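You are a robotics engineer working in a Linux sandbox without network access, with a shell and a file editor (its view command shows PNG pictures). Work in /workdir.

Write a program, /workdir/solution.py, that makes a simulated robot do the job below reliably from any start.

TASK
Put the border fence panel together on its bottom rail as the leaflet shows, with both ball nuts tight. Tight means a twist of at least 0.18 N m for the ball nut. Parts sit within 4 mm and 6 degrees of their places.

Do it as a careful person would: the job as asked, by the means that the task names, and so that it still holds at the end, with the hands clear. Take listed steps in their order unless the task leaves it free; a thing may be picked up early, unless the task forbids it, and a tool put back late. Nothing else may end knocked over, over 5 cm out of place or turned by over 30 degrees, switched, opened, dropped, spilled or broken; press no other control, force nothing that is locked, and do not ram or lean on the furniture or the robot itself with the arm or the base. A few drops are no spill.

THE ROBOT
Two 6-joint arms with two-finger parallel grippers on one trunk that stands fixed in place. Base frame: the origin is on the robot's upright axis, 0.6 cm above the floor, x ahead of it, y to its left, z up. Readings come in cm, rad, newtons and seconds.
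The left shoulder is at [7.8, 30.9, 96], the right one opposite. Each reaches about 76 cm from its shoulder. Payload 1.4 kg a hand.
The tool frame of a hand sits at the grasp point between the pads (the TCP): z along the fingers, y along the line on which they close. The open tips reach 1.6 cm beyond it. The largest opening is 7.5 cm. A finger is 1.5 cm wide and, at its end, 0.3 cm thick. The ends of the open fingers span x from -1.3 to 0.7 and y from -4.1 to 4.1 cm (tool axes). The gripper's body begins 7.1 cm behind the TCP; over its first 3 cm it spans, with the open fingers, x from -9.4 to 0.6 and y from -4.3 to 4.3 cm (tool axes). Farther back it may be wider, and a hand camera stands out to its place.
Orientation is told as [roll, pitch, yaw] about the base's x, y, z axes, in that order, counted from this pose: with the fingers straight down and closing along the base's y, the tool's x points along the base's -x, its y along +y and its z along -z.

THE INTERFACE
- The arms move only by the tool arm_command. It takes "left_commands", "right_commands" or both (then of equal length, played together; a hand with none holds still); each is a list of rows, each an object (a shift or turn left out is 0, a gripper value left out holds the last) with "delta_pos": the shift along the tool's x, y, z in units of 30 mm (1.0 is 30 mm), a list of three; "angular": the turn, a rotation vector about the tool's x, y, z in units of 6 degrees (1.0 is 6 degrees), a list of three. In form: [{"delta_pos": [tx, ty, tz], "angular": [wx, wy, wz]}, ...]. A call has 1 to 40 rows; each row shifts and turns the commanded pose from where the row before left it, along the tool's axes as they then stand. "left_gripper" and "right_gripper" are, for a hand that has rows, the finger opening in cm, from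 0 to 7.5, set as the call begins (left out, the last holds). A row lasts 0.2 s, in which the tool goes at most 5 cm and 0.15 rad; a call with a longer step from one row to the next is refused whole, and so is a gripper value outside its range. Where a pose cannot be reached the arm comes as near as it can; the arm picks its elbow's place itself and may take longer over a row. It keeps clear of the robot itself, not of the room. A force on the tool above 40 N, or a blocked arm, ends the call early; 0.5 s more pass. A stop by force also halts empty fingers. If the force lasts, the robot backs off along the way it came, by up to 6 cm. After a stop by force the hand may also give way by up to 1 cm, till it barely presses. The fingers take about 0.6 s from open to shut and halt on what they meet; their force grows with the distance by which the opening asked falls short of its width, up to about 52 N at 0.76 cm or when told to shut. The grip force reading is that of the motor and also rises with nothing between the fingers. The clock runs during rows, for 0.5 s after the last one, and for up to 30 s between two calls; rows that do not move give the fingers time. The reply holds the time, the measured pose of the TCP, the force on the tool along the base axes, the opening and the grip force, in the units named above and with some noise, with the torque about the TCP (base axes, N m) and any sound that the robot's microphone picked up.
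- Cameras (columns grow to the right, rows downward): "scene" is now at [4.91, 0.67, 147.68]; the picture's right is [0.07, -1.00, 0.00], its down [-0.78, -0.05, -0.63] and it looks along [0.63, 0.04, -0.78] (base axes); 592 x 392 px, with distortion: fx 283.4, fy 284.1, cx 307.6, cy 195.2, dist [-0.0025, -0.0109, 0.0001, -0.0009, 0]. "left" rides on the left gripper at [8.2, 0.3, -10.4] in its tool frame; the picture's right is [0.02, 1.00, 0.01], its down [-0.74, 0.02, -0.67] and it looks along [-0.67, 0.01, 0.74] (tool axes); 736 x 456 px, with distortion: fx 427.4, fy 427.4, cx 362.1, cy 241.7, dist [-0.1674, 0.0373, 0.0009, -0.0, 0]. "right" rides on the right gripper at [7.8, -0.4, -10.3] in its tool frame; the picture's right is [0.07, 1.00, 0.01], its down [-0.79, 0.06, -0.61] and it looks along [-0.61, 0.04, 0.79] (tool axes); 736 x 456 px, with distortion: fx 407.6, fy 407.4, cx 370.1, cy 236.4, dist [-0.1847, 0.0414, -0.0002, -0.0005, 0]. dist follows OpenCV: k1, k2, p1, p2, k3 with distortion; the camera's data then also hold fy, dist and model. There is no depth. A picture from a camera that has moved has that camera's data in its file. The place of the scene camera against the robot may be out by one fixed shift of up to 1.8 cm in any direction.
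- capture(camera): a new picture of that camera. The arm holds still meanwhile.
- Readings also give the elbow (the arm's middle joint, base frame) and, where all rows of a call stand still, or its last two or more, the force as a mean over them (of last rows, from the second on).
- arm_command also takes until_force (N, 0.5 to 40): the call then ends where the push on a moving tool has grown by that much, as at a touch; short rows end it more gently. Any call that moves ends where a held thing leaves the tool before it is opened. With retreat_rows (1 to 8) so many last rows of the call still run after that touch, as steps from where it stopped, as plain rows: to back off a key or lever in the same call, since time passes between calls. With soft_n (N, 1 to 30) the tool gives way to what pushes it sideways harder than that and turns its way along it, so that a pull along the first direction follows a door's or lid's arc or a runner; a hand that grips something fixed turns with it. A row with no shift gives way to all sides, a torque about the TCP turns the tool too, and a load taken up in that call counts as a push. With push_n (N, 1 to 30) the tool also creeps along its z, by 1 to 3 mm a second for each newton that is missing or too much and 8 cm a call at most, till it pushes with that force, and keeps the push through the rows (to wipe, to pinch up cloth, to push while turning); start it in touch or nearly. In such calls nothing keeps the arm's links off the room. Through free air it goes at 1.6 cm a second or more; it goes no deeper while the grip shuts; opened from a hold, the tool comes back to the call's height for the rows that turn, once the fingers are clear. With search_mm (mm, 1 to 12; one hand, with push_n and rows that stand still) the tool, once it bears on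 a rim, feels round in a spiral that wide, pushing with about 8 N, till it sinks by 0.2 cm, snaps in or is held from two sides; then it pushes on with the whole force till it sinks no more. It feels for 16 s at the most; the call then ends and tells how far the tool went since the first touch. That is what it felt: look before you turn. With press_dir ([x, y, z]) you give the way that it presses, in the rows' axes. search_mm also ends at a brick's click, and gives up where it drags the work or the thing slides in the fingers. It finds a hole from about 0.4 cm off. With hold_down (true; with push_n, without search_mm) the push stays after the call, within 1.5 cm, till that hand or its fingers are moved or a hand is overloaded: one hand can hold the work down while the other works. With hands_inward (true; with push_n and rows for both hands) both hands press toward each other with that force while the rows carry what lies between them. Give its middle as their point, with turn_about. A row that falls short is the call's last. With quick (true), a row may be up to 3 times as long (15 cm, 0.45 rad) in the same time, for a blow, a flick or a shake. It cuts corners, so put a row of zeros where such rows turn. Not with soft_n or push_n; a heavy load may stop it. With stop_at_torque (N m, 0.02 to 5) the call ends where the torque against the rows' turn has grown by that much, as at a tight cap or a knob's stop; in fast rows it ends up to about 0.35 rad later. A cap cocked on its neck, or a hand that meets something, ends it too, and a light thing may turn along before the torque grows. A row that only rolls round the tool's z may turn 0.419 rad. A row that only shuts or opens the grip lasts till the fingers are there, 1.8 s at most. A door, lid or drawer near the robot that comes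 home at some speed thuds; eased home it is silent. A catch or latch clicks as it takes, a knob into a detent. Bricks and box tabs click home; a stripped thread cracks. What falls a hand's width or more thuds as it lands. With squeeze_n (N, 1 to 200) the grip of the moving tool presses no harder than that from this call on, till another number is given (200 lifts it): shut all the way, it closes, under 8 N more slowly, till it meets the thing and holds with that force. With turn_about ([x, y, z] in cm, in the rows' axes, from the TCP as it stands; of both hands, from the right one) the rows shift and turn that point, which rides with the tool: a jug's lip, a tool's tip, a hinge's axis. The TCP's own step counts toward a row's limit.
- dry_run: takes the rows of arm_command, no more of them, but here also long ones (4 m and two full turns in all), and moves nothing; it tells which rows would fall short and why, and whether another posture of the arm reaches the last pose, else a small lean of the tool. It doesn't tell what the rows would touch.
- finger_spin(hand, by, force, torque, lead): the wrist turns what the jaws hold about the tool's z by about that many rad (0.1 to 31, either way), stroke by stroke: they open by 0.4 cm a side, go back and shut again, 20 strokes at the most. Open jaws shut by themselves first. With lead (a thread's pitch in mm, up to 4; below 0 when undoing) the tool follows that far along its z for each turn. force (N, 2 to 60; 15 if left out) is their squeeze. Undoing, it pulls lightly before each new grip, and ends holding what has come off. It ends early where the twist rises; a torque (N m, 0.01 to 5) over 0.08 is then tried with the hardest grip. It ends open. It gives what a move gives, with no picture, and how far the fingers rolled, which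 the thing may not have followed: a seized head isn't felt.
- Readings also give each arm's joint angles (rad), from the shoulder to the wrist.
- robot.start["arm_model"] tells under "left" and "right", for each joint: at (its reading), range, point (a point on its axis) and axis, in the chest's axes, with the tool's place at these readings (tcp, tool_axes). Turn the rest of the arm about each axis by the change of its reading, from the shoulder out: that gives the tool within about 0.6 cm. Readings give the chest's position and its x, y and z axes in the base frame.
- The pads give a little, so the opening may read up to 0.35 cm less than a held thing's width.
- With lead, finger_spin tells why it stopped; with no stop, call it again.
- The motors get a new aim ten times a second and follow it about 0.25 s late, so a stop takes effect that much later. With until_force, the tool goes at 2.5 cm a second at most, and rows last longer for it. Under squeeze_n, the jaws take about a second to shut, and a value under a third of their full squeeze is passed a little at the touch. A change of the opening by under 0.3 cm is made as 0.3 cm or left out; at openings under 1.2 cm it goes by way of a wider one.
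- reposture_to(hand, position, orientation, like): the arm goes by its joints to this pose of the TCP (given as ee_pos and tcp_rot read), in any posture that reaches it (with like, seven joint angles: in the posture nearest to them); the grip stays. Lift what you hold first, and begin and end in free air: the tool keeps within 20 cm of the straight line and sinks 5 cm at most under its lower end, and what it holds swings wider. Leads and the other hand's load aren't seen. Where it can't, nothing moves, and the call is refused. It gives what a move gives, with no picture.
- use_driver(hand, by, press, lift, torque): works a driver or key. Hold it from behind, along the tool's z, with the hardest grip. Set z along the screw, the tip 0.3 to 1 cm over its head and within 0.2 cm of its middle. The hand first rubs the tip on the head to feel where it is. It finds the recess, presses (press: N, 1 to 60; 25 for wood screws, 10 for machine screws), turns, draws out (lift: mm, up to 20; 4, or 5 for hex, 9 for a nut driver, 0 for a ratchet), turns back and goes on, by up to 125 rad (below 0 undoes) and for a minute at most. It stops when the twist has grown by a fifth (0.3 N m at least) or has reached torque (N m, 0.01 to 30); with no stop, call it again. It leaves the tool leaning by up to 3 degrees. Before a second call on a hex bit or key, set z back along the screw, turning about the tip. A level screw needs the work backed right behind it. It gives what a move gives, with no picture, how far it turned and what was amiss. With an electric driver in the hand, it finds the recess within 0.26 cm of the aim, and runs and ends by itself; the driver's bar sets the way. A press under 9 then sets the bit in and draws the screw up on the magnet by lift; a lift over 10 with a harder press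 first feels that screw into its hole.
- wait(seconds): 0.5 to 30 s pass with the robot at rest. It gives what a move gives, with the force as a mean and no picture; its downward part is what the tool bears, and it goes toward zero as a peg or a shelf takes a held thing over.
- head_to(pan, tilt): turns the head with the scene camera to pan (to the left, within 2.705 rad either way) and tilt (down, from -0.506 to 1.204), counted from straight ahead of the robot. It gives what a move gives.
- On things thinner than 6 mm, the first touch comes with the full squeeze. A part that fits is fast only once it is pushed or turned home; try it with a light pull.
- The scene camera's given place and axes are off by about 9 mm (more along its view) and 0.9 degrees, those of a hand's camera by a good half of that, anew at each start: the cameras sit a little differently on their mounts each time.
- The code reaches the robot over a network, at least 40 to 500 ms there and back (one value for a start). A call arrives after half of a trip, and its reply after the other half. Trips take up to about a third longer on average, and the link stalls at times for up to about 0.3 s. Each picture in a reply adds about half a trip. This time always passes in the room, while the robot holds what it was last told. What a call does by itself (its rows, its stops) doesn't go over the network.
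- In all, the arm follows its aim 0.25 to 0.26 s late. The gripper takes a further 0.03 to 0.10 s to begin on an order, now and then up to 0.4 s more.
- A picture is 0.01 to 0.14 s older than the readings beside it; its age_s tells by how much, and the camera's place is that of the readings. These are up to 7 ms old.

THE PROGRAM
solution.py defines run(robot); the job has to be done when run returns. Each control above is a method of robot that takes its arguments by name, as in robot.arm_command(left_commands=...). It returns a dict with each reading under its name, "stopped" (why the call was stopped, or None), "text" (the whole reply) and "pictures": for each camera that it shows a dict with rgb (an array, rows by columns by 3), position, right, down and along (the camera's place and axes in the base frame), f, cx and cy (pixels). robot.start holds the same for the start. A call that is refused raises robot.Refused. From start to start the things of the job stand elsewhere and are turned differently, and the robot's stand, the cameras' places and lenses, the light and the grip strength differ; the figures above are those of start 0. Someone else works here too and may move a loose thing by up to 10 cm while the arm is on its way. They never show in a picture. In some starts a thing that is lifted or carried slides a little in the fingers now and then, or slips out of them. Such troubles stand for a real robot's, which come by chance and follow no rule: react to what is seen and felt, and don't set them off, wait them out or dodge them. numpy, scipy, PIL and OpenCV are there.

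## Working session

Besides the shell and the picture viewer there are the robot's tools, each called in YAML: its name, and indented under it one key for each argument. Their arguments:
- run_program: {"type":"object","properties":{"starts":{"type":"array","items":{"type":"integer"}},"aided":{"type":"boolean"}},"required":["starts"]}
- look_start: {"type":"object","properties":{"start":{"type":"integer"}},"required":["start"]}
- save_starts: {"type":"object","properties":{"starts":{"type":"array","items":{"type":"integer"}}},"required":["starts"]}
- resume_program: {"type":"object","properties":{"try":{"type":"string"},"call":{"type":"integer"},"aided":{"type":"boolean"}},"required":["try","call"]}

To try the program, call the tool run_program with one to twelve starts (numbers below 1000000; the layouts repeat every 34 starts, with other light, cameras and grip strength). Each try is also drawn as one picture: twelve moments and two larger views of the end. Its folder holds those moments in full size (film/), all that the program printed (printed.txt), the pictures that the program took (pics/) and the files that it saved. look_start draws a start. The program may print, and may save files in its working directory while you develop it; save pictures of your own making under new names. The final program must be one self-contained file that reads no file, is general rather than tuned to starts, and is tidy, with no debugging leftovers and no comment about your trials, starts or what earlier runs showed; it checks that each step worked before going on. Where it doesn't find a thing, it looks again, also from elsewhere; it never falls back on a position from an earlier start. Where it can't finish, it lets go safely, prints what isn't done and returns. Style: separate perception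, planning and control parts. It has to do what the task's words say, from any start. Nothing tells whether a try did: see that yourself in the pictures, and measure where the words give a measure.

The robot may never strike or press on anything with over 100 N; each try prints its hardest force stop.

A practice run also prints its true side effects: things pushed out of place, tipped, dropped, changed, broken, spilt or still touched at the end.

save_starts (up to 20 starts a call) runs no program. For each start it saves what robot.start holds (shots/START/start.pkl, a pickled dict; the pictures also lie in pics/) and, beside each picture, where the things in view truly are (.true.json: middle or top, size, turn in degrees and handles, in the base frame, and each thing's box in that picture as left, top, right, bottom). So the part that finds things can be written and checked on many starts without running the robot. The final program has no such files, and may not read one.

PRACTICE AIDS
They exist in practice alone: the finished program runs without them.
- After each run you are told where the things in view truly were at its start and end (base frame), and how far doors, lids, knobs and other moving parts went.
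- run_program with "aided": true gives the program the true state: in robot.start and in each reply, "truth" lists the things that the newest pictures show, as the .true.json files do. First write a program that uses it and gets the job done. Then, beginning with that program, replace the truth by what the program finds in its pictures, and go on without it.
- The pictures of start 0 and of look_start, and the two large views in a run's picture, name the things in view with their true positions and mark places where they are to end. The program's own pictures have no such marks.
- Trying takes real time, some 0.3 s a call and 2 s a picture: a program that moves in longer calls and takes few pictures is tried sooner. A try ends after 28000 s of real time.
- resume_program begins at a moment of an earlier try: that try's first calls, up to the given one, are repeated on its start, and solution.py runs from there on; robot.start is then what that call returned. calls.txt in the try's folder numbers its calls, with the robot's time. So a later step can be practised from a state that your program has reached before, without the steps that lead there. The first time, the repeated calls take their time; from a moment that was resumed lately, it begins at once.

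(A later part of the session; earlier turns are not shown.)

```bash
cd /workdir && cat > tmp/tr2.py <<'E'
import json,glob,sys,numpy as np,cv2,pickle
W=420
tiles=[]
for s in range(22):
    seen={}
    for f in glob.glob(f'shots/{s}/pics/*.true.json'):
        for t in json.load(open(f))['things']:
            seen[(t['name'],tuple(t.get('centre',t.get('top'))))]=t
    T=list(seen.values())
    d=pickle.load(open(f'shots/{s}/start.pkl','rb'))
    r=[t for t in T if t['name']=='bottom rail']
    tr=[t for t in T if 'top rail' in t['name']]
    p=d['pictures']
    print(s,[(t['centre'],t['size'][0],t['yaw']) for t in r],[(t['centre'],t['yaw'],t['tilt']) for t in tr],'nuts',[(t['centre'],t['yaw'],t['tilt']) for t in T if 'nut' in t['name']],'tilted',[(t['name'],t['tilt']) for t in T if t['tilt']>1 and 'nut' not in t['name'] and 'top' not in t['name']], p['scene']['position'],p['scene']['f'],p['left']['f'],p['right']['f'])
    im=np.full((300,450,3),255,np.uint8)
    P=lambda x,y:(int(225-y*3),int(290-x*3))
    for y in(30,-30): cv2.circle(im,P(6,y),4,(0,0,0),-1); cv2.circle(im,P(6,y),165,(200,200,200),1)
    for t in T:
        c=t['centre'];a=np.radians(t['yaw']);u=np.array([np.cos(a),np.sin(a)]);v=np.array([-u[1],u[0]])
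        pts=np.array([P(*(np.array(c[:2])+u*i*t['size'][0]/2+v*j*t['size'][1]/2)) for i,j in((1,1),(1,-1),(-1,-1),(-1,1))])
        col={'bottom rail':(90,90,90),'picket shoe':(0,0,0),'bud finial':(0,180,220),'end post':(255,0,0),'ball nut':(0,0,255),'plain picket':(0,160,0),'twisted picket':(200,0,200)}.get(t['name'],(150,150,100))
        cv2.fillPoly(im,[pts],col)
    cv2.putText(im,str(s),(5,20),0,.6,(0,0,0));im[-1]=0;im[:,-1]=0
    tiles.append(im)
tiles+= [tiles[0]*0]*2
cv2.imwrite('tmp/b.png',np.vstack([np.hstack(tiles[i*4:i*4+4]) for i in range(6)]))
E
python3 tmp/tr2.py
```

```text
0 [([50.9, -12.8, 75.2], 31.6, -84.0)] [([59.0, -36.2, 75.5], -143.0, 4)] nuts [] tilted [] [  4.91   0.67 147.68] 283.4 427.4 407.6
1 [([42.4, 3.9, 75.0], 33.1, -80.0)] [([45.1, -23.6, 75.4], -166.0, 4)] nuts [] tilted [] [3.5300e+00 1.1000e-01 1.4623e+02] 309.3 413.9 404.4
2 [([48.8, -15.4, 75.7], 32.6, -120.0)] [([37.1, -35.3, 76.2], -33.0, 0)] nuts [] tilted [] [  4.06  -2.2  147.  ] 259.5 431.4 410.6
3 [([48.3, 3.3, 75.5], 30.0, -67.0)] [([49.7, -19.5, 76.3], 7.0, 0)] nuts [([53.7, -44.3, 75.2], -35.0, 79)] tilted [] [  3.85   0.84 146.56] 252.5 384.2 423.7
4 [([40.2, 8.6, 75.3], 30.2, -66.0)] [([38.6, -15.9, 76.0], 0.0, 0)] nuts [] tilted [] [  3.81   0.88 146.52] 269.5 327.9 394.3
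5 [([39.8, -3.2, 76.2], 31.7, -98.0)] [([40.1, -29.3, 76.8], 162.0, 0)] nuts [] tilted [] [4.4600e+00 1.3000e-01 1.4714e+02] 272.4 419.3 369.2
6 [([46.8, -0.5, 76.4], 32.8, -92.0)] [([44.7, -23.7, 76.9], -6.0, 0)] nuts [] tilted [('picket shoe', 21)] [  3.82   0.51 146.51] 282.3 430.1 356.2
7 [([46.5, -5.5, 76.7], 30.7, -90.0)] [([42.6, -26.7, 77.6], -12.0, 0)] nuts [] tilted [] [  3.69   0.79 146.39] 239.3 386.6 395.4
8 [([46.4, 10.3, 76.4], 33.3, -80.0)] [([44.1, -13.1, 77.2], -169.0, 0)] nuts [] tilted [] [  3.35   1.71 146.22] 251.9 369.6 403.8
9 [([41.9, 3.8, 75.3], 32.9, -89.0)] [([47.0, -19.0, 76.1], 8.0, 0)] nuts [] tilted [] [  3.44   0.63 146.17] 317.6 419.9 407.1
10 [([47.9, 2.4, 76.2], 32.5, -89.0)] [([47.4, -21.0, 76.5], 19.0, 4)] nuts [] tilted [('picket shoe', 29)] [  2.15   0.29 145.18] 251.9 368.8 315.1
11 [([53.3, -0.5, 74.8], 30.0, -88.0)] [([50.6, -28.2, 75.5], 177.0, 0)] nuts [] tilted [] [  3.88   0.43 146.56] 263.0 381.8 354.6
12 [([46.8, -10.6, 76.2], 32.9, -99.0)] [([45.5, -35.3, 77.0], 155.0, 0)] nuts [] tilted [('bud finial', 89)] [  2.9   -1.21 145.78] 294.6 431.9 414.6
13 [([39.5, -2.0, 75.5], 33.6, -86.0)] [([41.1, -26.0, 76.1], -177.0, 0)] nuts [] tilted [('picket shoe', 24)] [  3.14   0.53 145.91] 333.9 407.9 390.8
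14 [([54.5, 6.4, 76.2], 30.8, -80.0)] [([50.8, -17.0, 77.0], -170.0, 0)] nuts [] tilted [] [  3.48   0.3  146.18] 290.9 401.6 344.4
15 [([45.9, 3.1, 75.5], 29.9, -82.0)] [([50.3, -21.2, 75.9], 167.0, 4)] nuts [] tilted [] [  2.49   1.15 145.47] 284.9 352.3 410.5
16 [([37.7, -2.8, 76.2], 31.5, -90.0)] [([39.8, -28.2, 76.9], 9.0, 0)] nuts [] tilted [] [  2.82  -0.33 145.65] 276.9 431.6 428.2
17 [([40.8, 29.5, 75.7], 30.4, -75.0)] [([42.4, -2.3, 76.1], 164.0, 4)] nuts [] tilted [] [  3.3    2.32 146.31] 252.9 344.0 396.1
18 [([46.0, -10.5, 76.2], 31.2, -109.0)] [([40.3, -34.1, 77.1], -2.0, 0)] nuts [] tilted [] [  3.47  -1.   146.23] 235.7 343.8 362.3
19 [([48.5, 18.1, 75.3], 33.8, -74.0)] [([47.4, -7.4, 75.7], -178.0, 4)] nuts [] tilted [] [  2.16   1.29 145.26] 295.4 367.8 427.2
20 [([48.9, 10.1, 76.2], 33.6, -82.0)] [([52.3, -13.1, 76.7], 5.0, 0)] nuts [] tilted [] [  3.     1.36 145.88] 285.3 380.5 382.0
21 [([43.7, -14.3, 76.1], 32.0, -101.0)] [([34.3, -37.7, 76.7], 168.0, 0)] nuts [] tilted [] [  3.19  -2.64 146.31] 314.5 383.6 440.0
```

View /workdir/tmp/b.png

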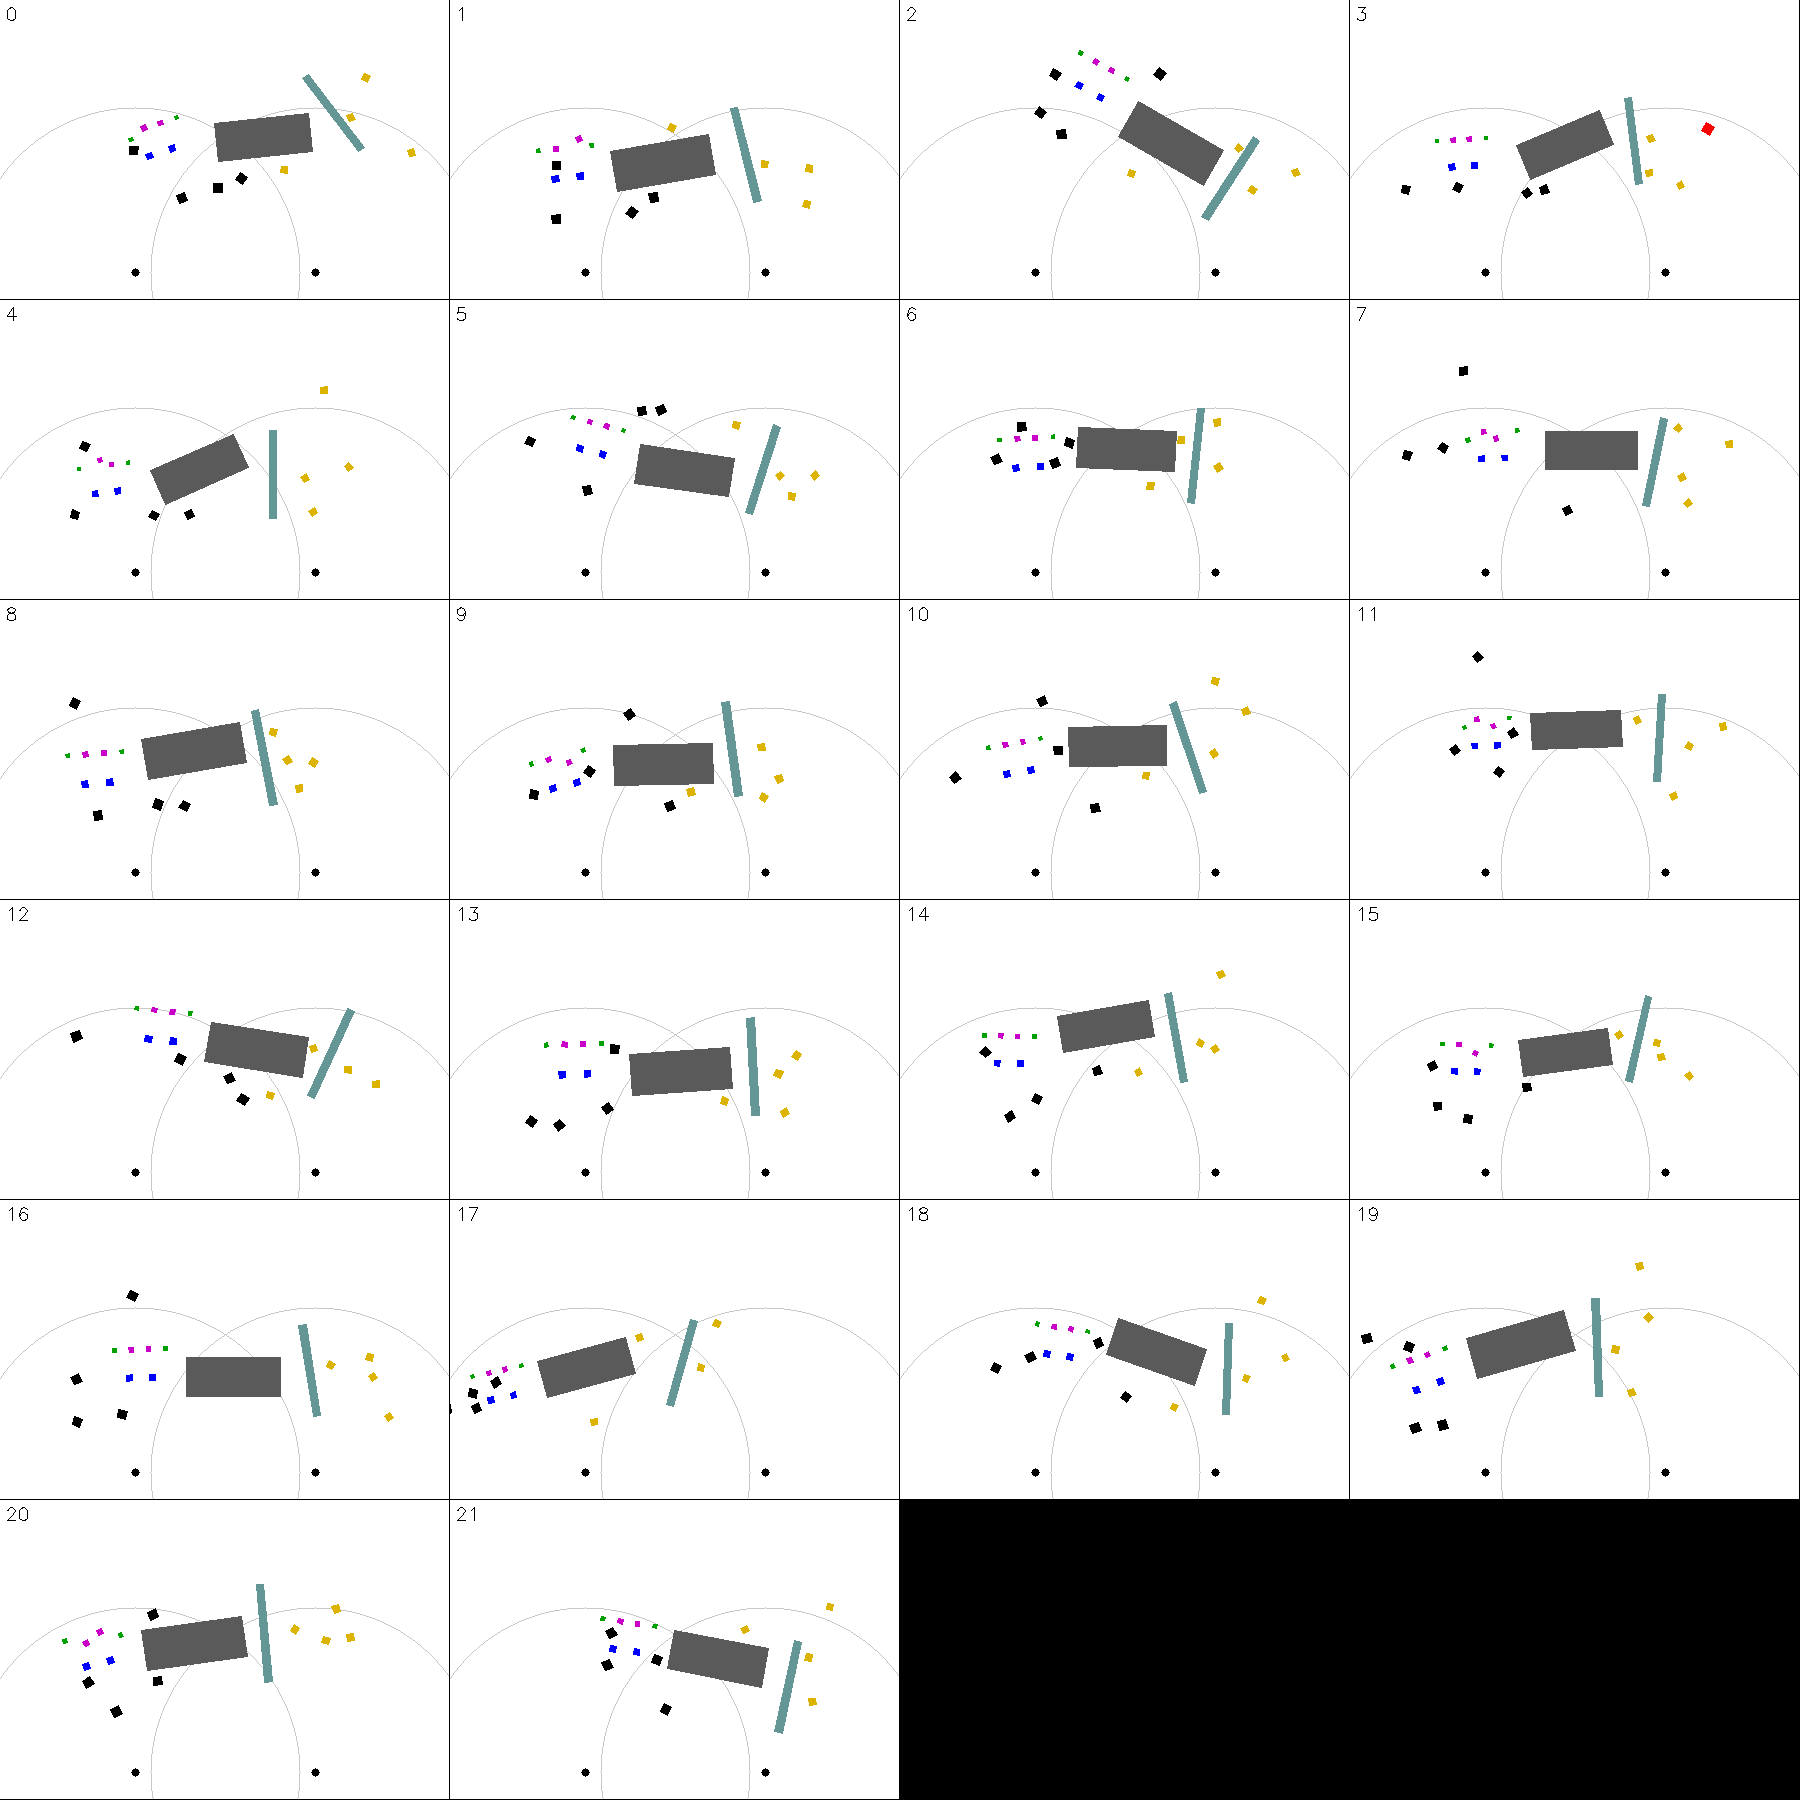

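```bash
cd /workdir && cat > tmp/km.py <<'E'
import pickle,numpy as np
from scipy.spatial.transform import Rotation as Rot
np.set_printoptions(precision=3,suppress=True,linewidth=150)
for s in (0,1,2):
  d=pickle.load(open(f'shots/{s}/start.pkl','rb'))
  for h in('left','right'):
    m=d['arm_model'][h]
    q0=np.array([0,0,0,np.pi/2,0,np.pi/2,0])
    T=np.eye(4);P=[];A=[]
    for i in range(7):
        a=np.array(m['axis'][i]);p=np.array(m['point'][i])
        P.append(T[:3,:3]@p+T[:3,3]);A.append(T[:3,:3]@a)
        R=Rot.from_rotvec(a*(q0[i]-m['at'][i])).as_matrix()
        S=np.eye(4);S[:3,:3]=R;S[:3,3]=p-R@p
        T=T@S
    print(s,h);print(np.hstack([P,A]));print(T[:3,:3]@m['tcp']+T[:3,3]);print(T[:3,:3]@np.array(m['tool_axes']).T)
E
python3 tmp/km.py | head -52
cat > solution.py <<'E'
import time, os, sys
import numpy as np
def run(robot):
    print(os.getcwd(), sys.version, [a for a in dir(robot) if not a.startswith('_')])
    print(robot.start.keys())
    print(robot.start.get('truth'))
    t=time.time()
    r=robot.arm_command(left_commands=[{"delta_pos":[0,0,-0.5]}]*6)
    print(time.time()-t, r['text'], list(r.keys()), list(r['pictures'].keys()))
    t=time.time()
    r=robot.arm_command(left_commands=[{"delta_pos":[0,0,0]}]*40)
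    print(time.time()-t, r['text'])
    for c in('left','scene','right'):
        t=time.time()
        r=robot.capture(camera=c)
        print(time.time()-t, r['text'], list(r.keys()))
    t=time.time()
    r=robot.dry_run(left_commands=[{"delta_pos":[-15,0,0]}])
    print(time.time()-t, r)
    t=time.time()
    r=robot.head_to(pan=0.0,tilt=1.0)
    print(time.time()-t, r['text'], list(r['pictures'].keys()))
E
```

```text
0 left
[[ 6.    30.    -4.09   0.     0.    -1.   ]
 [ 7.999 30.003  0.    -0.     1.     0.   ]
 [ 7.999 30.003  0.     0.     0.     0.   ]
 [ 8.002 29.999 26.404 -0.     1.    -0.   ]
 [32.502 30.    32.395 -0.     1.    -0.   ]
 [39.896 30.001 36.349 -0.    -0.     1.   ]
 [43.432 30.    32.395 -1.     0.    -0.   ]]
[56.526 30.006 27.992]
[[-0. -0.  1.]
 [-0.  1. -0.]
 [-1. -0.  0.]]
0 right
[[  6.    -30.     -4.09    0.      0.      1.   ]
 [  8.001 -29.998   0.      0.      1.      0.   ]
 [  8.001 -29.998   0.      0.      0.      0.   ]
 [  8.004 -29.997  26.404   0.      1.     -0.   ]
 [ 32.499 -30.001  32.405   0.      1.     -0.   ]
 [ 39.898 -30.007  36.357   0.     -0.     -1.   ]
 [ 43.43  -30.001  32.402   1.     -0.      0.   ]]
[ 56.535 -30.011  28.003]
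[[ 0.  0.  1.]
 [ 0.  1. -0.]
 [-1.  0.  0.]]
1 left
[[ 6.    30.    -4.09   0.     0.    -1.   ]
 [ 8.    29.998  0.     0.     1.     0.   ]
 [ 8.    29.998  0.     0.     0.     0.   ]
 [ 8.001 30.003 26.4    0.     1.     0.   ]
 [32.499 29.994 32.405  0.     1.     0.   ]
 [39.902 30.001 36.358 -0.     0.     1.   ]
 [43.43  30.001 32.407 -1.     0.    -0.   ]]
[56.53  29.998 28.001]
[[ 0.  0.  1.]
 [ 0.  1. -0.]
 [-1. -0.  0.]]
1 right
[[  6.    -30.     -4.09    0.      0.      1.   ]
 [  8.002 -29.997  -0.      0.      1.      0.   ]
 [  8.002 -29.997  -0.      0.      0.      0.   ]
 [  8.002 -29.996  26.395   0.      1.      0.   ]
 [ 32.503 -30.001  32.399   0.      1.     -0.   ]
 [ 39.91  -30.002  36.345  -0.      0.     -1.   ]
 [ 43.433 -29.999  32.4     1.     -0.     -0.   ]]
[ 56.538 -30.005  27.995]
[[-0.  0.  1.]
 [-0.  1. -0.]
 [-1. -0. -0.]]
2 left
[[ 6.    30.    -4.09   0.     0.    -1.   ]
 [ 8.006 29.999 -0.    -0.     1.     0.   ]
 [ 8.006 29.999 -0.     0.     0.     0.   ]
```

run_program:
  starts: [0]
  aided: true

```text
start 0: the program ran to its end; ended at 11 s after 7 calls; force stops 0; side effects: none; picture: runs/004_start0/film.png
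truly, at the start (base frame, cm): bottom rail middle [50.9, -12.8, 75.2], turned -84.0 degrees; picket shoe middle [30.6, 14.3, 74.2], turned 107.0 degrees; plain picket middle [50.2, 31.3, 83.9], turned 109.0 degrees; bud finial middle [70.7, -47.1, 77.2], turned 152.0 degrees; picket shoe middle [34.0, 2.3, 74.2], turned 1.0 degrees; twisted picket middle [54.0, 27.0, 84.9], turned 108.0 degrees; bud finial middle [45.7, -62.2, 76.4], turned -165.0 degrees; picket shoe middle [37.2, -5.4, 74.2], turned 144.0 degrees; twisted picket middle [55.7, 21.5, 84.9], turned -78.0 degrees; bud finial middle [57.5, -42.0, 77.2], turned -157.0 degrees; picket shoe middle [46.5, 30.4, 75.1], turned -1.0 degrees; plain picket middle [57.5, 16.1, 83.9], turned 107.0 degrees; bud finial middle [40.1, -19.7, 76.4], turned 176.0 degrees; end post middle [44.7, 25.1, 83.2], turned -161.0 degrees; end post middle [47.1, 17.6, 83.2], turned -72.0 degrees; punched top rail middle [59.0, -36.2, 75.5], turned -143.0 degrees
truly, at the end (base frame, cm): bottom rail middle [50.9, -12.8, 75.2], turned -84.0 degrees; picket shoe middle [30.6, 14.3, 74.2], turned 107.0 degrees; plain picket middle [50.2, 31.3, 83.9], turned 109.0 degrees; bud finial middle [70.7, -47.1, 77.2], turned 152.0 degrees; picket shoe middle [34.0, 2.3, 74.2], turned 1.0 degrees; twisted picket middle [54.0, 27.0, 84.9], turned 108.0 degrees; bud finial middle [45.7, -62.2, 76.4], turned -165.0 degrees; picket shoe middle [37.2, -5.4, 74.2], turned 144.0 degrees; twisted picket middle [55.7, 21.5, 84.9], turned -78.0 degrees; bud finial middle [57.5, -42.0, 77.2], turned -157.0 degrees; picket shoe middle [46.5, 30.4, 75.1], turned -1.0 degrees; plain picket middle [57.5, 16.1, 83.9], turned 107.0 degrees; bud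 finial middle [40.1, -19.7, 76.4], turned 176.0 degrees; end post middle [44.7, 25.1, 83.2], turned -161.0 degrees; end post middle [47.1, 17.6, 83.2], turned -72.0 degrees; punched top rail middle [59.0, -36.2, 75.5], turned -143.0 degrees
, {'name': 'bud finial', 'centre': [70.7, -47.1, 77.2], 'size': [2.2, 2.2, 5.9], 'yaw': 152.0, 'tilt': 0, 'foot_top_z': [74.3, 80.2]}, {'name': 'picket shoe', 'centre': [34.0, 2.3, 74.2], 'size': [2.8, 2.8, 1.7], 'yaw': 1.0, 'tilt': 0, 'foot_top_z': [73.4, 75.1]}, {'name': 'twisted picket', 'centre': [54.0, 27.0, 84.9], 'size': [1.6, 1.6, 21.2], 'yaw': 108.0, 'tilt': 0, 'foot_top_z': [74.3, 95.5]}, {'name': 'bud finial', 'centre': [45.7, -62.2, 76.4], 'size': [2.2, 2.2, 5.9], 'yaw': -165.0, 'tilt': 0, 'foot_top_z': [73.4, 79.3]}, {'name': 'picket shoe', 'centre': [37.2, -5.4, 74.2], 'size': [2.8, 2.8, 1.7], 'yaw': 144.0, 'tilt': 0, 'foot_top_z': [73.4, 75.1]}, {'name': 'twisted picket', 'centre': [55.7, 21.5, 84.9], 'size': [1.6, 1.6, 21.2], 'yaw': -78.0, 'tilt': 0, 'foot_top_z': [74.3, 95.5]}, {'name': 'bud finial', 'centre': [57.5, -42.0, 77.2], 'size': [2.2, 2.2, 5.9], 'yaw': -157.0, 'tilt': 0, 'foot_top_z': [74.3, 80.2]}, {'name': 'picket shoe', 'centre': [46.5, 30.4, 75.1], 'size': [2.8, 2.8, 1.7], 'yaw': -1.0, 'tilt': 0, 'foot_top_z': [74.3, 76.0]}, {'name': 'plain picket', 'centre': [57.5, 16.1, 83.9], 'size': [1.2, 1.2, 19.3], 'yaw': 107.0, 'tilt': 0, 'foot_top_z': [74.3, 93.6]}, {'name': 'bud finial', 'centre': [40.1, -19.7, 76.4], 'size': [2.2, 2.2, 5.9], 'yaw': 176.0, 'tilt': 0, 'foot_top_z': [73.4, 79.3]}, {'name': 'end post', 'centre': [44.7, 25.1, 83.2], 'size': [2.0, 2.0, 17.8], 'yaw': -161.0, 'tilt': 0, 'foot_top_z': [74.3, 92.1]}, {'name': 'end post', 'centre': [47.1, 17.6, 83.2], 'size': [2.0, 2.0, 17.8], 'yaw': -72.0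, 'tilt': 0, 'foot_top_z': [74.3, 92.1]}, {'name': 'punched top rail', 'centre': [59.0, -36.2, 75.5], 'size': [30.6, 2.5, 0.8], 'yaw': -143.0, 'tilt': 4, 'foot_top_z': [74.2, 76.8]}], 'pictures': {}}
0.8660361766815186 time: 11.4
left_ee_pos: [28.14, 42.99, 103.26]
left_tcp_rot: [0.016, 0.002, 0.002]
left_ft_force: [-3.6, -2.2, -3.2]
left_moment: [0.08, -0.03, 0.04]
left_finger_gap: 7.49
left_grasp_force: 0.1
left_joint angles: [-0.447, 0.103, 0.0, 1.508, 1.525, 1.585, -0.445]
left_elbow: [10.22, 31.99, 122.29]
right_ee_pos: [23.84, -49.04, 98.92]
right_tcp_rot: [-0.016, 0.0, -0.002]
right_ft_force: [-0.3, -0.6, 0.8]
right_moment: [0.02, -0.01, -0.01]
right_finger_gap: 7.49
right_grasp_force: 0.0
right_joint angles: [-0.702, 0.07, 0.0, 1.717, 1.344, 1.583, -0.7]
right_elbow: [8.88, -32.51, 122.28]
chest position: [-0.0, -0.01, 96.0]
chest axes: [[1.0, 0.0, 0.0], [0.0, 1.0, 0.0], [0.0, 0.0, 1.0]]
head pan, tilt: [0.0, 1.0] []
```

```bash
cd /workdir; ls -R runs/004_start0 | head -40; cat runs/004_start0/calls.txt; cut -c1-420 runs/004_start0/printed.txt | grep -v -E '^(right_|chest|head)' | head -90
```

```text
runs/004_start0:
calls.txt
film
film.png
pics
printed.txt
solution.py

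runs/004_start0/film:
00_0s.png
01_0s.png
02_10s.png
03_10s.png
04_10s.png
05_10s.png
06_10s.png
07_10s.png
08_10s.png
09_10s.png
10_11s.png
11_11s.png

runs/004_start0/pics:
000_left.json
000_left.png
000_right.json
000_right.png
000_scene.json
000_scene.png
004_left.json
004_left.png
005_scene.json
005_scene.png
006_right.json
006_right.png
1 1.4 s arm_command
2 9.9 s arm_command
3 10.0 s capture
4 10.1 s capture
5 10.2 s capture
6 10.2 s dry_run
7 11.4 s head_to
/workdir/runs/004_start0 3.13.15 (main, Aug  5 2026, 12:25:43) [GCC 15.3.0] ['Refused', 'start']
dict_keys(['stopped', 'text', 'time', 'left_ee_pos', 'left_tcp_rot', 'left_ft_force', 'left_moment', 'left_finger_gap', 'left_grasp_force', 'left_joint angles', 'left_elbow', 'right_ee_pos', 'right_tcp_rot', 'right_ft_force', 'right_moment', 'right_finger_gap', 'right_grasp_force', 'right_joint angles', 'right_elbow', 'chest position', 'chest axes', 'head pan, tilt', 'truth', 'pictures', 'arm_model'])
[{'name': 'bottom rail', 'centre': [50.9, -12.8, 75.2], 'size': [31.6, 12.8, 3.6], 'yaw': -84.0, 'tilt': 0, 'foot_top_z': [73.4, 76.9]}, {'name': 'picket shoe', 'centre': [30.6, 14.3, 74.2], 'size': [2.8, 2.8, 1.7], 'yaw': 107.0, 'tilt': 0, 'foot_top_z': [73.4, 75.1]}, {'name': 'plain picket', 'centre': [50.2, 31.3, 83.9], 'size': [1.2, 1.2, 19.3], 'yaw': 109.0, 'tilt': 0, 'foot_top_z': [74.3, 93.6]}, {'name': 'bud f
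0.9639501571655273 time: 1.4
left_ee_pos: [28.14, 42.98, 103.26]
left_tcp_rot: [0.016, 0.002, 0.002]
left_ft_force: [-3.0, -2.0, -2.8]
left_moment: [0.01, -0.03, -0.02]
left_finger_gap: 7.49
left_grasp_force: 0.0
left_joint angles: [-0.447, 0.103, 0.0, 1.508, 1.525, 1.585, -0.445]
left_elbow: [10.22, 31.99, 122.29]
left hand out of reach, approached as far as the arm can: row 4 (row 4: joint 4 at its end (1 is at the shoulder); short by 1.5 cm and 0.0 rad)
left joints allow a turn about the tool's z of: [1.571, -2.618]
4.9872589111328125 time: 9.9
left_ee_pos: [28.14, 42.99, 103.26]
left_tcp_rot: [0.016, 0.002, 0.002]
left_ft_force: [-3.4, -2.0, -3.5]
left_mean force: [-3.18, -1.6, -2.81]
left_moment: [0.0, -0.06, 0.01]
left_finger_gap: 7.49
left_grasp_force: 0.0
left_joint angles: [-0.447, 0.103, 0.0, 1.508, 1.525, 1.585, -0.445]
left_elbow: [10.22, 31.99, 122.29]
left joints allow a turn about the tool's z of: [1.571, -2.618]
1.4319994449615479 taken ['stopped', 'text', 'taken', 'truth', 'pictures']
0.9013197422027588 taken ['stopped', 'text', 'taken', 'truth', 'pictures']
1.2257139682769775 taken ['stopped', 'text', 'taken', 'truth', 'pictures']
0.15477919578552246 {'stopped': None, 'text': 'left hand would fall short: row 1 (row 1: joint 4 at its end (1 is at the shoulder); short by 43.0 cm and 0.0 rad; no clear posture reaches the last pose from here)', 'left hand would fall short': 'row 1 (row 1: joint 4 at its end (1 is at the shoulder); short by 43.0 cm and 0.0 rad; no clear posture reaches the last pose from here)', 'truth': [{'name': 'bottom rail', 'c
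0.8660361766815186 time: 11.4
left_ee_pos: [28.14, 42.99, 103.26]
left_tcp_rot: [0.016, 0.002, 0.002]
left_ft_force: [-3.6, -2.2, -3.2]
left_moment: [0.08, -0.03, 0.04]
left_finger_gap: 7.49
left_grasp_force: 0.1
left_joint angles: [-0.447, 0.103, 0.0, 1.508, 1.525, 1.585, -0.445]
left_elbow: [10.22, 31.99, 122.29]
```

View /workdir/runs/004_start0/film.png

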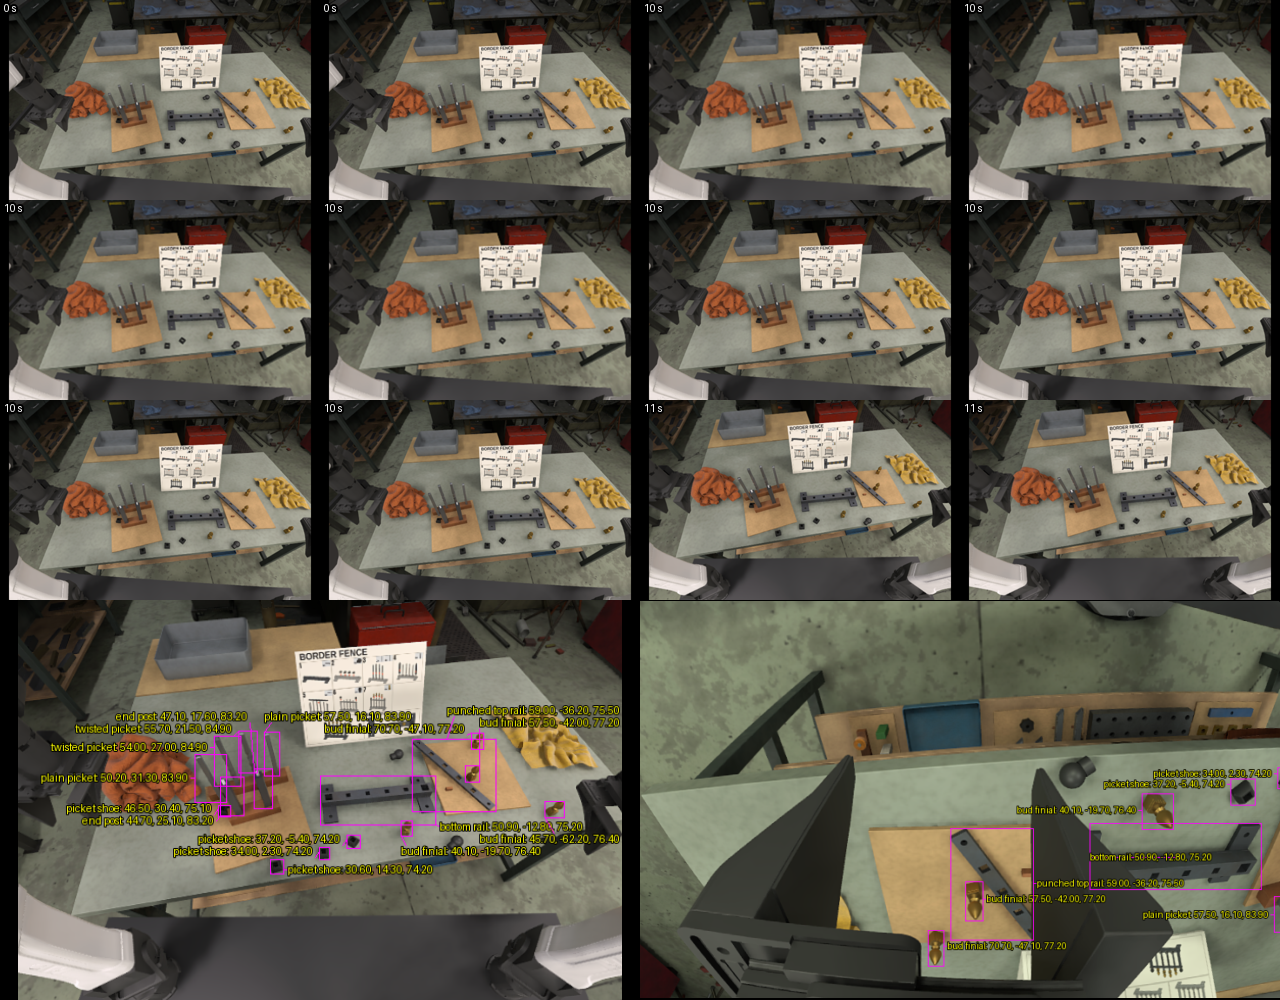

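```bash
cd /workdir && mkdir -p dev && cat > dev/base.py <<'E'
import numpy as np, cv2, pickle, time, math
from scipy.spatial.transform import Rotation as Rot
np.set_printoptions(precision=3,suppress=True,linewidth=170)
def rv(v): return cv2.Rodrigues(np.asarray(v,float))[0]
def lg(R): return Rot.from_matrix(R).as_rotvec()
def Rx(a): return rv([a,0,0])
def Ry(a): return rv([0,a,0])
def Rz(a): return rv([0,0,a])
def pose(R=np.eye(3),p=(0,0,0)):
    T=np.eye(4);T[:3,:3]=R;T[:3,3]=p;return T
def inv(T): return pose(T[:3,:3].T,-T[:3,:3].T@T[:3,3])
DOWN=np.diag([-1.,1,-1])
rad=np.radians
def tool(p,yaw=0,tilt=0,roll=0): return pose(Rz(rad(yaw))@Ry(-rad(tilt))@DOWN@Rz(rad(roll)),p)
SIDE={'left':1,'right':-1}
R0=np.array([[0,0,1.],[0,1,0],[-1,0,0]])
# canonical joints: yaw(+z), shoulder, elbow(-pi/2), pitch, side(+z), roll(+x)
def canon(h,q):
    s=SIDE[h];return np.array([-s*q[0],q[1],q[3]-np.pi/2,q[4],s*(q[5]-np.pi/2),-s*q[6]])
LO=np.array([-2.58,-1.536,-1.536,-1.536,-1.536,-2.059]);HI=np.array([2.58,2.059,1.483,1.536,1.536,2.059])
def frames(h,q):
    F=[pose(Rz(q[0]),(6,30*SIDE[h],96))]
    for R,p in((Ry(q[1]),(2,0,0)),(Ry(q[2]),(0,0,26.4)),(Ry(q[3]),(24.5,0,6)),(Rz(q[4]),(7.4,0,0)),(Rx(q[5]),(0,0,0)),(R0,(16.63,0,-4.4))):
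        F.append(F[-1]@pose(R,p))
    return F
def fk(h,q): return frames(h,q)[-1]
L1=26.4;L2=math.hypot(24.5,6);B=math.atan2(6,24.5)
def ik(h,T):
    R=T[:3,:3];W=T[:3,3]-4.4*R[:,0]-16.63*R[:,2]-np.array([6,30*SIDE[h],96])
    q0=math.atan2(W[1],W[0]);z=Rz(-q0)@R[:,2]
    q4=math.asin(np.clip(z[1],-1,1));th=math.atan2(-z[2],z[0])
    r=math.hypot(W[0],W[1])-2-7.4*math.cos(th);hh=W[2]+7.4*math.sin(th);d=math.hypot(r,hh)
    if d>L1+L2: return None
    q1=np.pi/2-math.atan2(hh,r)-math.acos((L1*L1+d*d-L2*L2)/(2*L1*d))
    q2=np.pi/2+B-math.acos((L1*L1+L2*L2-d*d)/(2*L1*L2))
    M=(Rz(q0)@Ry(th)@Rz(q4)).T@R@R0.T
    return np.array([q0,q1,q2,th-q1-q2,q4,math.atan2(M[2,1],M[1,1])])
def ok(h,T,m=0.03):
    q=ik(h,T);return q is not None and (q>LO+m).all() and (q<HI-m).all()
def read_pose(r,h): return pose(Rot.from_euler('xyz',r[h+'_tcp_rot']).as_matrix()@DOWN,r[h+'_ee_pos'])
def cam_pose(p):
    U,_,V=np.linalg.svd(np.array([p['right'],p['down'],p['along']]).T);return pose(U@V,p['position'])
def interp(A,B,s): return pose(A[:3,:3]@rv(s*lg(A[:3,:3].T@B[:3,:3])),A[:3,3]*(1-s)+B[:3,3]*s)
class Bot:
    def __init__(s,robot):
        s.robot=robot;s.r=robot.start;s.log=[]
        if 'left_ee_pos' not in s.r: s.r=robot.wait(seconds=.5)
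        s.cmd={h:read_pose(s.r,h) for h in SIDE};s.pics=[];s.cam={}
        for h in SIDE:
            p=robot.start['pictures'].get(h) or robot.capture(camera=h)['pictures'][h]
            s.cam[h]=inv(s.T(h))@cam_pose(p)
    def T(s,h): return read_pose(s.r,h)
    def q(s,h): return canon(h,s.r[h+'_joint angles'])
    def play(s,h,Ts,grip=None,**kw):
        for i in range(0,len(Ts),40):
            rows=[];A=s.cmd[h];A0=A
            for T in Ts[i:i+40]:
                D=inv(A)@T;rows.append({'delta_pos':list(D[:3,3]/3),'angular':list(lg(D[:3,:3])/rad(6))});A=T
            a={h+'_commands':rows,**kw}
            if grip is not None:a[h+'_gripper']=grip
            r0=s.r
            s.r=s.robot.arm_command(**a);s.cmd[h]=A
            s.log.append(dict(h=h,cmd0=A0,cmd=A,r0={k:v for k,v in r0.items() if k!='pictures'},r=s.r,kw=kw))
            if s.r['stopped'] or 'out of reach' in s.r['text']:
                print('!!',s.r['stopped'],s.r['text'].split('head pan')[1]);s.cmd[h]=s.T(h);break
        return s.r
    def line(s,h,T,v=3,w=.14,still=0,**kw):
        A=s.cmd[h];n=int(max(np.linalg.norm(T[:3,3]-A[:3,3])/v,np.linalg.norm(lg(A[:3,:3].T@T[:3,:3]))/w))+1
        return s.play(h,[interp(A,T,(i+1)/n) for i in range(n)]+[T]*still,**kw)
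    def joint(s,h,T,**kw):
        a=ik(h,s.cmd[h]);b=ik(h,T);n=2
        while 1:
            Ts=[fk(h,a+(b-a)*i/n) for i in range(n+1)]
            D=[inv(x)@y for x,y in zip(Ts,Ts[1:])]
            if all(np.linalg.norm(d[:3,3])<4.5 and np.linalg.norm(lg(d[:3,:3]))<.145 for d in D):break
            n+=1
        return s.play(h,Ts[1:],**kw)
    def snap(s,c,tag=''):
        r=s.robot.capture(camera=c);p=dict(r['pictures'][c]);p.update(cam=c,tag=tag,r={k:v for k,v in s.r.items() if k!='pictures'},truth=r.get('truth'),cmd=s.cmd.get(c),nlog=len(s.log))
        cv2.imwrite(f'p{len(s.pics):03d}.png',p['rgb'][:,:,::-1]);s.pics.append(p);return p
    def save(s): pickle.dump(dict(log=s.log,pics=s.pics),open('data.pkl','wb'))
E
cat > solution.py <<'E'
import sys,os,time,io,traceback,contextlib
sys.path.insert(0,'/workdir/dev')
from base import *
def run(robot):
    b=Bot(robot);g=dict(globals());g.update(b=b,robot=robot)
    d='/workdir/tmp/srv';os.makedirs(d,exist_ok=True)
    t=time.time();idle=100
    while time.time()-t<idle:
        if os.path.exists(d+'/cmd.py'):
            src=open(d+'/cmd.py').read();os.remove(d+'/cmd.py');o=io.StringIO();idle=3000
            if src.strip()=='quit':break
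            with contextlib.redirect_stdout(o):
                try: exec(src,g)
                except BaseException: print(traceback.format_exc())
            open(d+'/out.tmp','w').write(o.getvalue());os.rename(d+'/out.tmp',d+'/out.txt');t=time.time()
        else: time.sleep(.2)
    b.save()
E
cat > dev/x <<'E'
#!/bin/bash
d=/workdir/tmp/srv; rm -f $d/out.txt; cat > $d/cmd.tmp; mv $d/cmd.tmp $d/cmd.py
for i in $(seq ${1:-2800}); do [ -f $d/out.txt ] && break; sleep .2; done; cat $d/out.txt
E
chmod +x dev/x
cd dev; python3 -c "
from base import *
for s in range(4):
  d=pickle.load(open(f'../shots/{s}/start.pkl','rb'))
  for h in SIDE:
    q=canon(h,d[h+'_joint angles']);T=read_pose(d,h);print(q,ik(h,T)-q,(fk(h,q)-T)[:3,3],(inv(T)@cam_pose(d['pictures'][h]))[:3,2:].T.ravel())
"
```

```text
[0.449 0.093 0.127 1.349 0.014 0.447] [-0.001 -0.     0.001 -0.     0.001 -0.001] [-0.008  0.019  0.012] [ -0.669   0.007   0.743   8.172   0.282 -10.376]
[-0.702  0.07   0.146  1.346 -0.012 -0.7  ] [ 0.    -0.002  0.001 -0.002 -0.     0.   ] [-0.002 -0.007 -0.002] [ -0.61    0.041   0.791   7.77   -0.4   -10.285]
[-0.428  0.073  0.127  1.356 -0.012 -0.428] [ 0.002 -0.     0.001  0.001  0.     0.002] [ 0.02  -0.064  0.014] [ -0.622  -0.105   0.776   7.878   0.656 -10.257]
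[ 0.752  0.26  -0.093  1.396  0.005  0.747] [ 0.    -0.001  0.002 -0.001  0.     0.   ] [ 0.029 -0.002  0.012] [ -0.619   0.11    0.777   7.567  -1.282 -10.027]
[0.384 0.106 0.073 1.386 0.009 0.38 ] [-0.     0.002  0.001 -0.     0.     0.001] [-0.005  0.002  0.052] [ -0.595  -0.104   0.797   7.879   0.345 -10.117]
[0.192 0.108 0.066 1.388 0.007 0.192] [ 0.    -0.001  0.001 -0.     0.001  0.   ] [ 0.024 -0.012  0.009] [ -0.582   0.049   0.812   8.587  -1.246 -10.442]
[0.504 0.094 0.04  1.429 0.012 0.499] [ 0.     0.    -0.001  0.001  0.     0.   ] [ 0.017 -0.001 -0.01 ] [ -0.56   -0.06    0.826   8.379   0.418 -10.405]
[ 0.473  0.169 -0.128  1.522  0.009  0.471] [-0.001  0.001 -0.    -0.    -0.001 -0.001] [-0.029  0.033  0.019] [ -0.568   0.018   0.823   8.291  -0.272 -10.088]
```

run_program:
  starts: [0]
  aided: true

```text
start 0: the program ran to its end; ended at 0 s after 0 calls; force stops 0; side effects: none; picture: runs/005_start0/film.png
truly, at the start (base frame, cm): bottom rail middle [50.9, -12.8, 75.2], turned -84.0 degrees; picket shoe middle [30.6, 14.3, 74.2], turned 107.0 degrees; plain picket middle [50.2, 31.3, 83.9], turned 109.0 degrees; bud finial middle [70.7, -47.1, 77.2], turned 152.0 degrees; picket shoe middle [34.0, 2.3, 74.2], turned 1.0 degrees; twisted picket middle [54.0, 27.0, 84.9], turned 108.0 degrees; bud finial middle [45.7, -62.2, 76.4], turned -165.0 degrees; picket shoe middle [37.2, -5.4, 74.2], turned 144.0 degrees; twisted picket middle [55.7, 21.5, 84.9], turned -78.0 degrees; bud finial middle [57.5, -42.0, 77.2], turned -157.0 degrees; picket shoe middle [46.5, 30.4, 75.1], turned -1.0 degrees; plain picket middle [57.5, 16.1, 83.9], turned 107.0 degrees; bud finial middle [40.1, -19.7, 76.4], turned 176.0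 degrees; end post middle [44.7, 25.1, 83.2], turned -161.0 degrees; end post middle [47.1, 17.6, 83.2], turned -72.0 degrees; punched top rail middle [59.0, -36.2, 75.5], turned -143.0 degrees
truly, at the end (base frame, cm): bottom rail middle [50.9, -12.8, 75.2], turned -84.0 degrees; picket shoe middle [30.6, 14.3, 74.2], turned 107.0 degrees; plain picket middle [50.2, 31.3, 83.9], turned 109.0 degrees; bud finial middle [70.7, -47.1, 77.2], turned 152.0 degrees; picket shoe middle [34.0, 2.3, 74.2], turned 1.0 degrees; twisted picket middle [54.0, 27.0, 84.9], turned 108.0 degrees; bud finial middle [45.7, -62.2, 76.4], turned -165.0 degrees; picket shoe middle [37.2, -5.4, 74.2], turned 144.0 degrees; twisted picket middle [55.7, 21.5, 84.9], turned -78.0 degrees; bud finial middle [57.5, -42.0, 77.2], turned -157.0 degrees; picket shoe middle [46.5, 30.4, 75.1], turned -1.0 degrees; plain picket middle [57.5, 16.1, 83.9], turned 107.0 degrees; bud finial middle [40.1, -19.7, 76.4], turned 176.0 degrees; end post middle [44.7, 25.1, 83.2], turned -161.0 degrees; end post middle [47.1, 17.6, 83.2], turned -72.0 degrees; punched top rail middle [59.0, -36.2, 75.5], turned -143.0 degrees
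```

```bash
cd /workdir && cat >> dev/base.py <<'E'
def view(b,h,P,yaw,tilt,d,up=14,side=0,roll=0):
    T=tool((0,0,0),yaw,tilt,roll);C=T@b.cam[h];ray=C[:3,:3]@np.array([np.tan(rad(side)),-np.tan(rad(up)),1]);ray/=np.linalg.norm(ray)
    T[:3,3]=np.array(P)-d*ray-C[:3,3];return T
E
cat > solution.py <<'E'
import sys
sys.path.insert(0,'/workdir/dev')
from base import *
def run(robot):
    b=Bot(robot)
    def go(h,T,tag,**kw):
        if not ok(h,T): print('skip',tag);return
        b.joint(h,T,**kw);b.snap(h,tag)
    R,L='right','left'
    go(R,tool((45,-20,100),20,40),'leaf')
    go(R,tool((66,-5,103),10,42),'leaf')
    go(R,tool((68,-20,103),10,42),'leaf')
    go(R,tool((63,-5,94),10,40),'leaf')
    go(R,tool((65,-20,94),10,40),'leaf')
    rail=np.array([50.9,-12.8,77])
    rng=np.random.default_rng(0)
    def rand_views(h,n):
        k=0
        while k<n:
            T=view(b,h,rail,rng.uniform(-100,100),rng.uniform(-15,45),rng.uniform(22,36),15,roll=rng.uniform(-25,25))
            if ok(h,T,.1) and 88<T[2,3] and T[1,3]<0 and T[0,3]<58: go(h,T,'rail');k+=1
    rand_views(R,14)
    go(R,tool((42,-19,90),10,0),'x')
    go(R,view(b,R,(51.1,-15.4,77),10,-5,17,12),'hole')
    go(R,view(b,R,(52.3,-26,77),10,5,17,12),'hole')
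    go(R,tool((38,-25,90),10,10),'x')
    go(R,view(b,R,(40.1,-19.7,76.4),20,30,17.5,6),'finial')
    go(R,tool((38,-25,90),10,10),'x')
    go(R,view(b,R,(40.1,-19.7,76.4),20,-10,19,8),'finial')
    go(R,view(b,R,(36,-32,75),0,-10,19,8),'nut')
    go(R,view(b,R,(36,-32,75),0,30,18,6),'nut')
    go(R,tool((38,-35,90),10,10),'x')
    go(R,view(b,R,(50,-43,75.5),-30,0,19,12),'top')
    go(R,tool((38,-35,90),10,10),'x')
    # small steps
    for ax in range(3):
        for sg in(1,-1):
            for i in range(8):
                T=b.cmd[R].copy();T[ax,3]+=sg*.1;b.line(R,T);b.log[-1]['tag']='step'
    go(R,tool((20,-55,98),-50,10),'x')
    go(L,tool((28,20,100),-20,10),'x')
    go(L,tool((32,0,95),-40,10),'x')
    rand_views(L,12)
    go(L,tool((32,0,90),-40,10),'x')
    go(L,view(b,L,(34,2.3,74.2),-30,-10,17,8),'shoe')
    go(L,view(b,L,(34,2.3,74.2),-30,30,17,6),'shoe')
    go(L,tool((30,15,95),-20,30),'x')
    go(L,tool((41,18,94),-15,45),'post')
    go(L,tool((39,21,84),10,35),'post')
    go(L,tool((36,21,102),10,45),'post')
    go(L,tool((48,24,101),10,35),'post')
    go(L,tool((48,24,101),10,35),'closed',grip=0)
    go(L,tool((48,24,101),10,35),'g2',grip=2)
    b.save()
E
```

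```text
(no output)
```

run_program:
  starts: [0]
  aided: true

```text
start 0: the program ran to its end; ended at 128 s after 152 calls; force stops 0; side effects: none; picture: runs/006_start0/film.png
truly, at the start (base frame, cm): bottom rail middle [50.9, -12.8, 75.2], turned -84.0 degrees; picket shoe middle [30.6, 14.3, 74.2], turned 107.0 degrees; plain picket middle [50.2, 31.3, 83.9], turned 109.0 degrees; bud finial middle [70.7, -47.1, 77.2], turned 152.0 degrees; picket shoe middle [34.0, 2.3, 74.2], turned 1.0 degrees; twisted picket middle [54.0, 27.0, 84.9], turned 108.0 degrees; bud finial middle [45.7, -62.2, 76.4], turned -165.0 degrees; picket shoe middle [37.2, -5.4, 74.2], turned 144.0 degrees; twisted picket middle [55.7, 21.5, 84.9], turned -78.0 degrees; bud finial middle [57.5, -42.0, 77.2], turned -157.0 degrees; picket shoe middle [46.5, 30.4, 75.1], turned -1.0 degrees; plain picket middle [57.5, 16.1, 83.9], turned 107.0 degrees; bud finial middle [40.1, -19.7, 76.4], turned 176.0 degrees; end post middle [44.7, 25.1, 83.2], turned -161.0 degrees; end post middle [47.1, 17.6, 83.2], turned -72.0 degrees; punched top rail middle [59.0, -36.2, 75.5], turned -143.0 degrees
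truly, at the end (base frame, cm): bottom rail middle [50.9, -12.8, 75.2], turned -84.0 degrees; picket shoe middle [30.6, 14.3, 74.2], turned 107.0 degrees; plain picket middle [50.2, 31.3, 83.9], turned 109.0 degrees; bud finial middle [70.7, -47.1, 77.2], turned 152.0 degrees; picket shoe middle [34.0, 2.3, 74.2], turned 1.0 degrees; twisted picket middle [54.0, 27.0, 84.9], turned 108.0 degrees; bud finial middle [45.7, -62.2, 76.4], turned -165.0 degrees; picket shoe middle [37.2, -5.4, 74.2], turned 144.0 degrees; twisted picket middle [55.7, 21.5, 84.9], turned -78.0 degrees; bud finial middle [57.5, -42.0, 77.2], turned -157.0 degrees; picket shoe middle [46.5, 30.4, 75.1], turned -1.0 degrees; plain picket middle [57.5, 16.1, 83.9], turned 107.0 degrees; bud finial middle [40.1, -19.7, 76.4], turned 176.0 degrees; end post middle [44.7, 25.1, 83.2], turned -161.0 degrees; end post middle [47.1, 17.6, 83.2], turned -72.0 degrees; punched top rail middle [59.0, -36.2, 75.5], turned -143.0 degrees
skip leaf
skip leaf
skip leaf
skip hole
```

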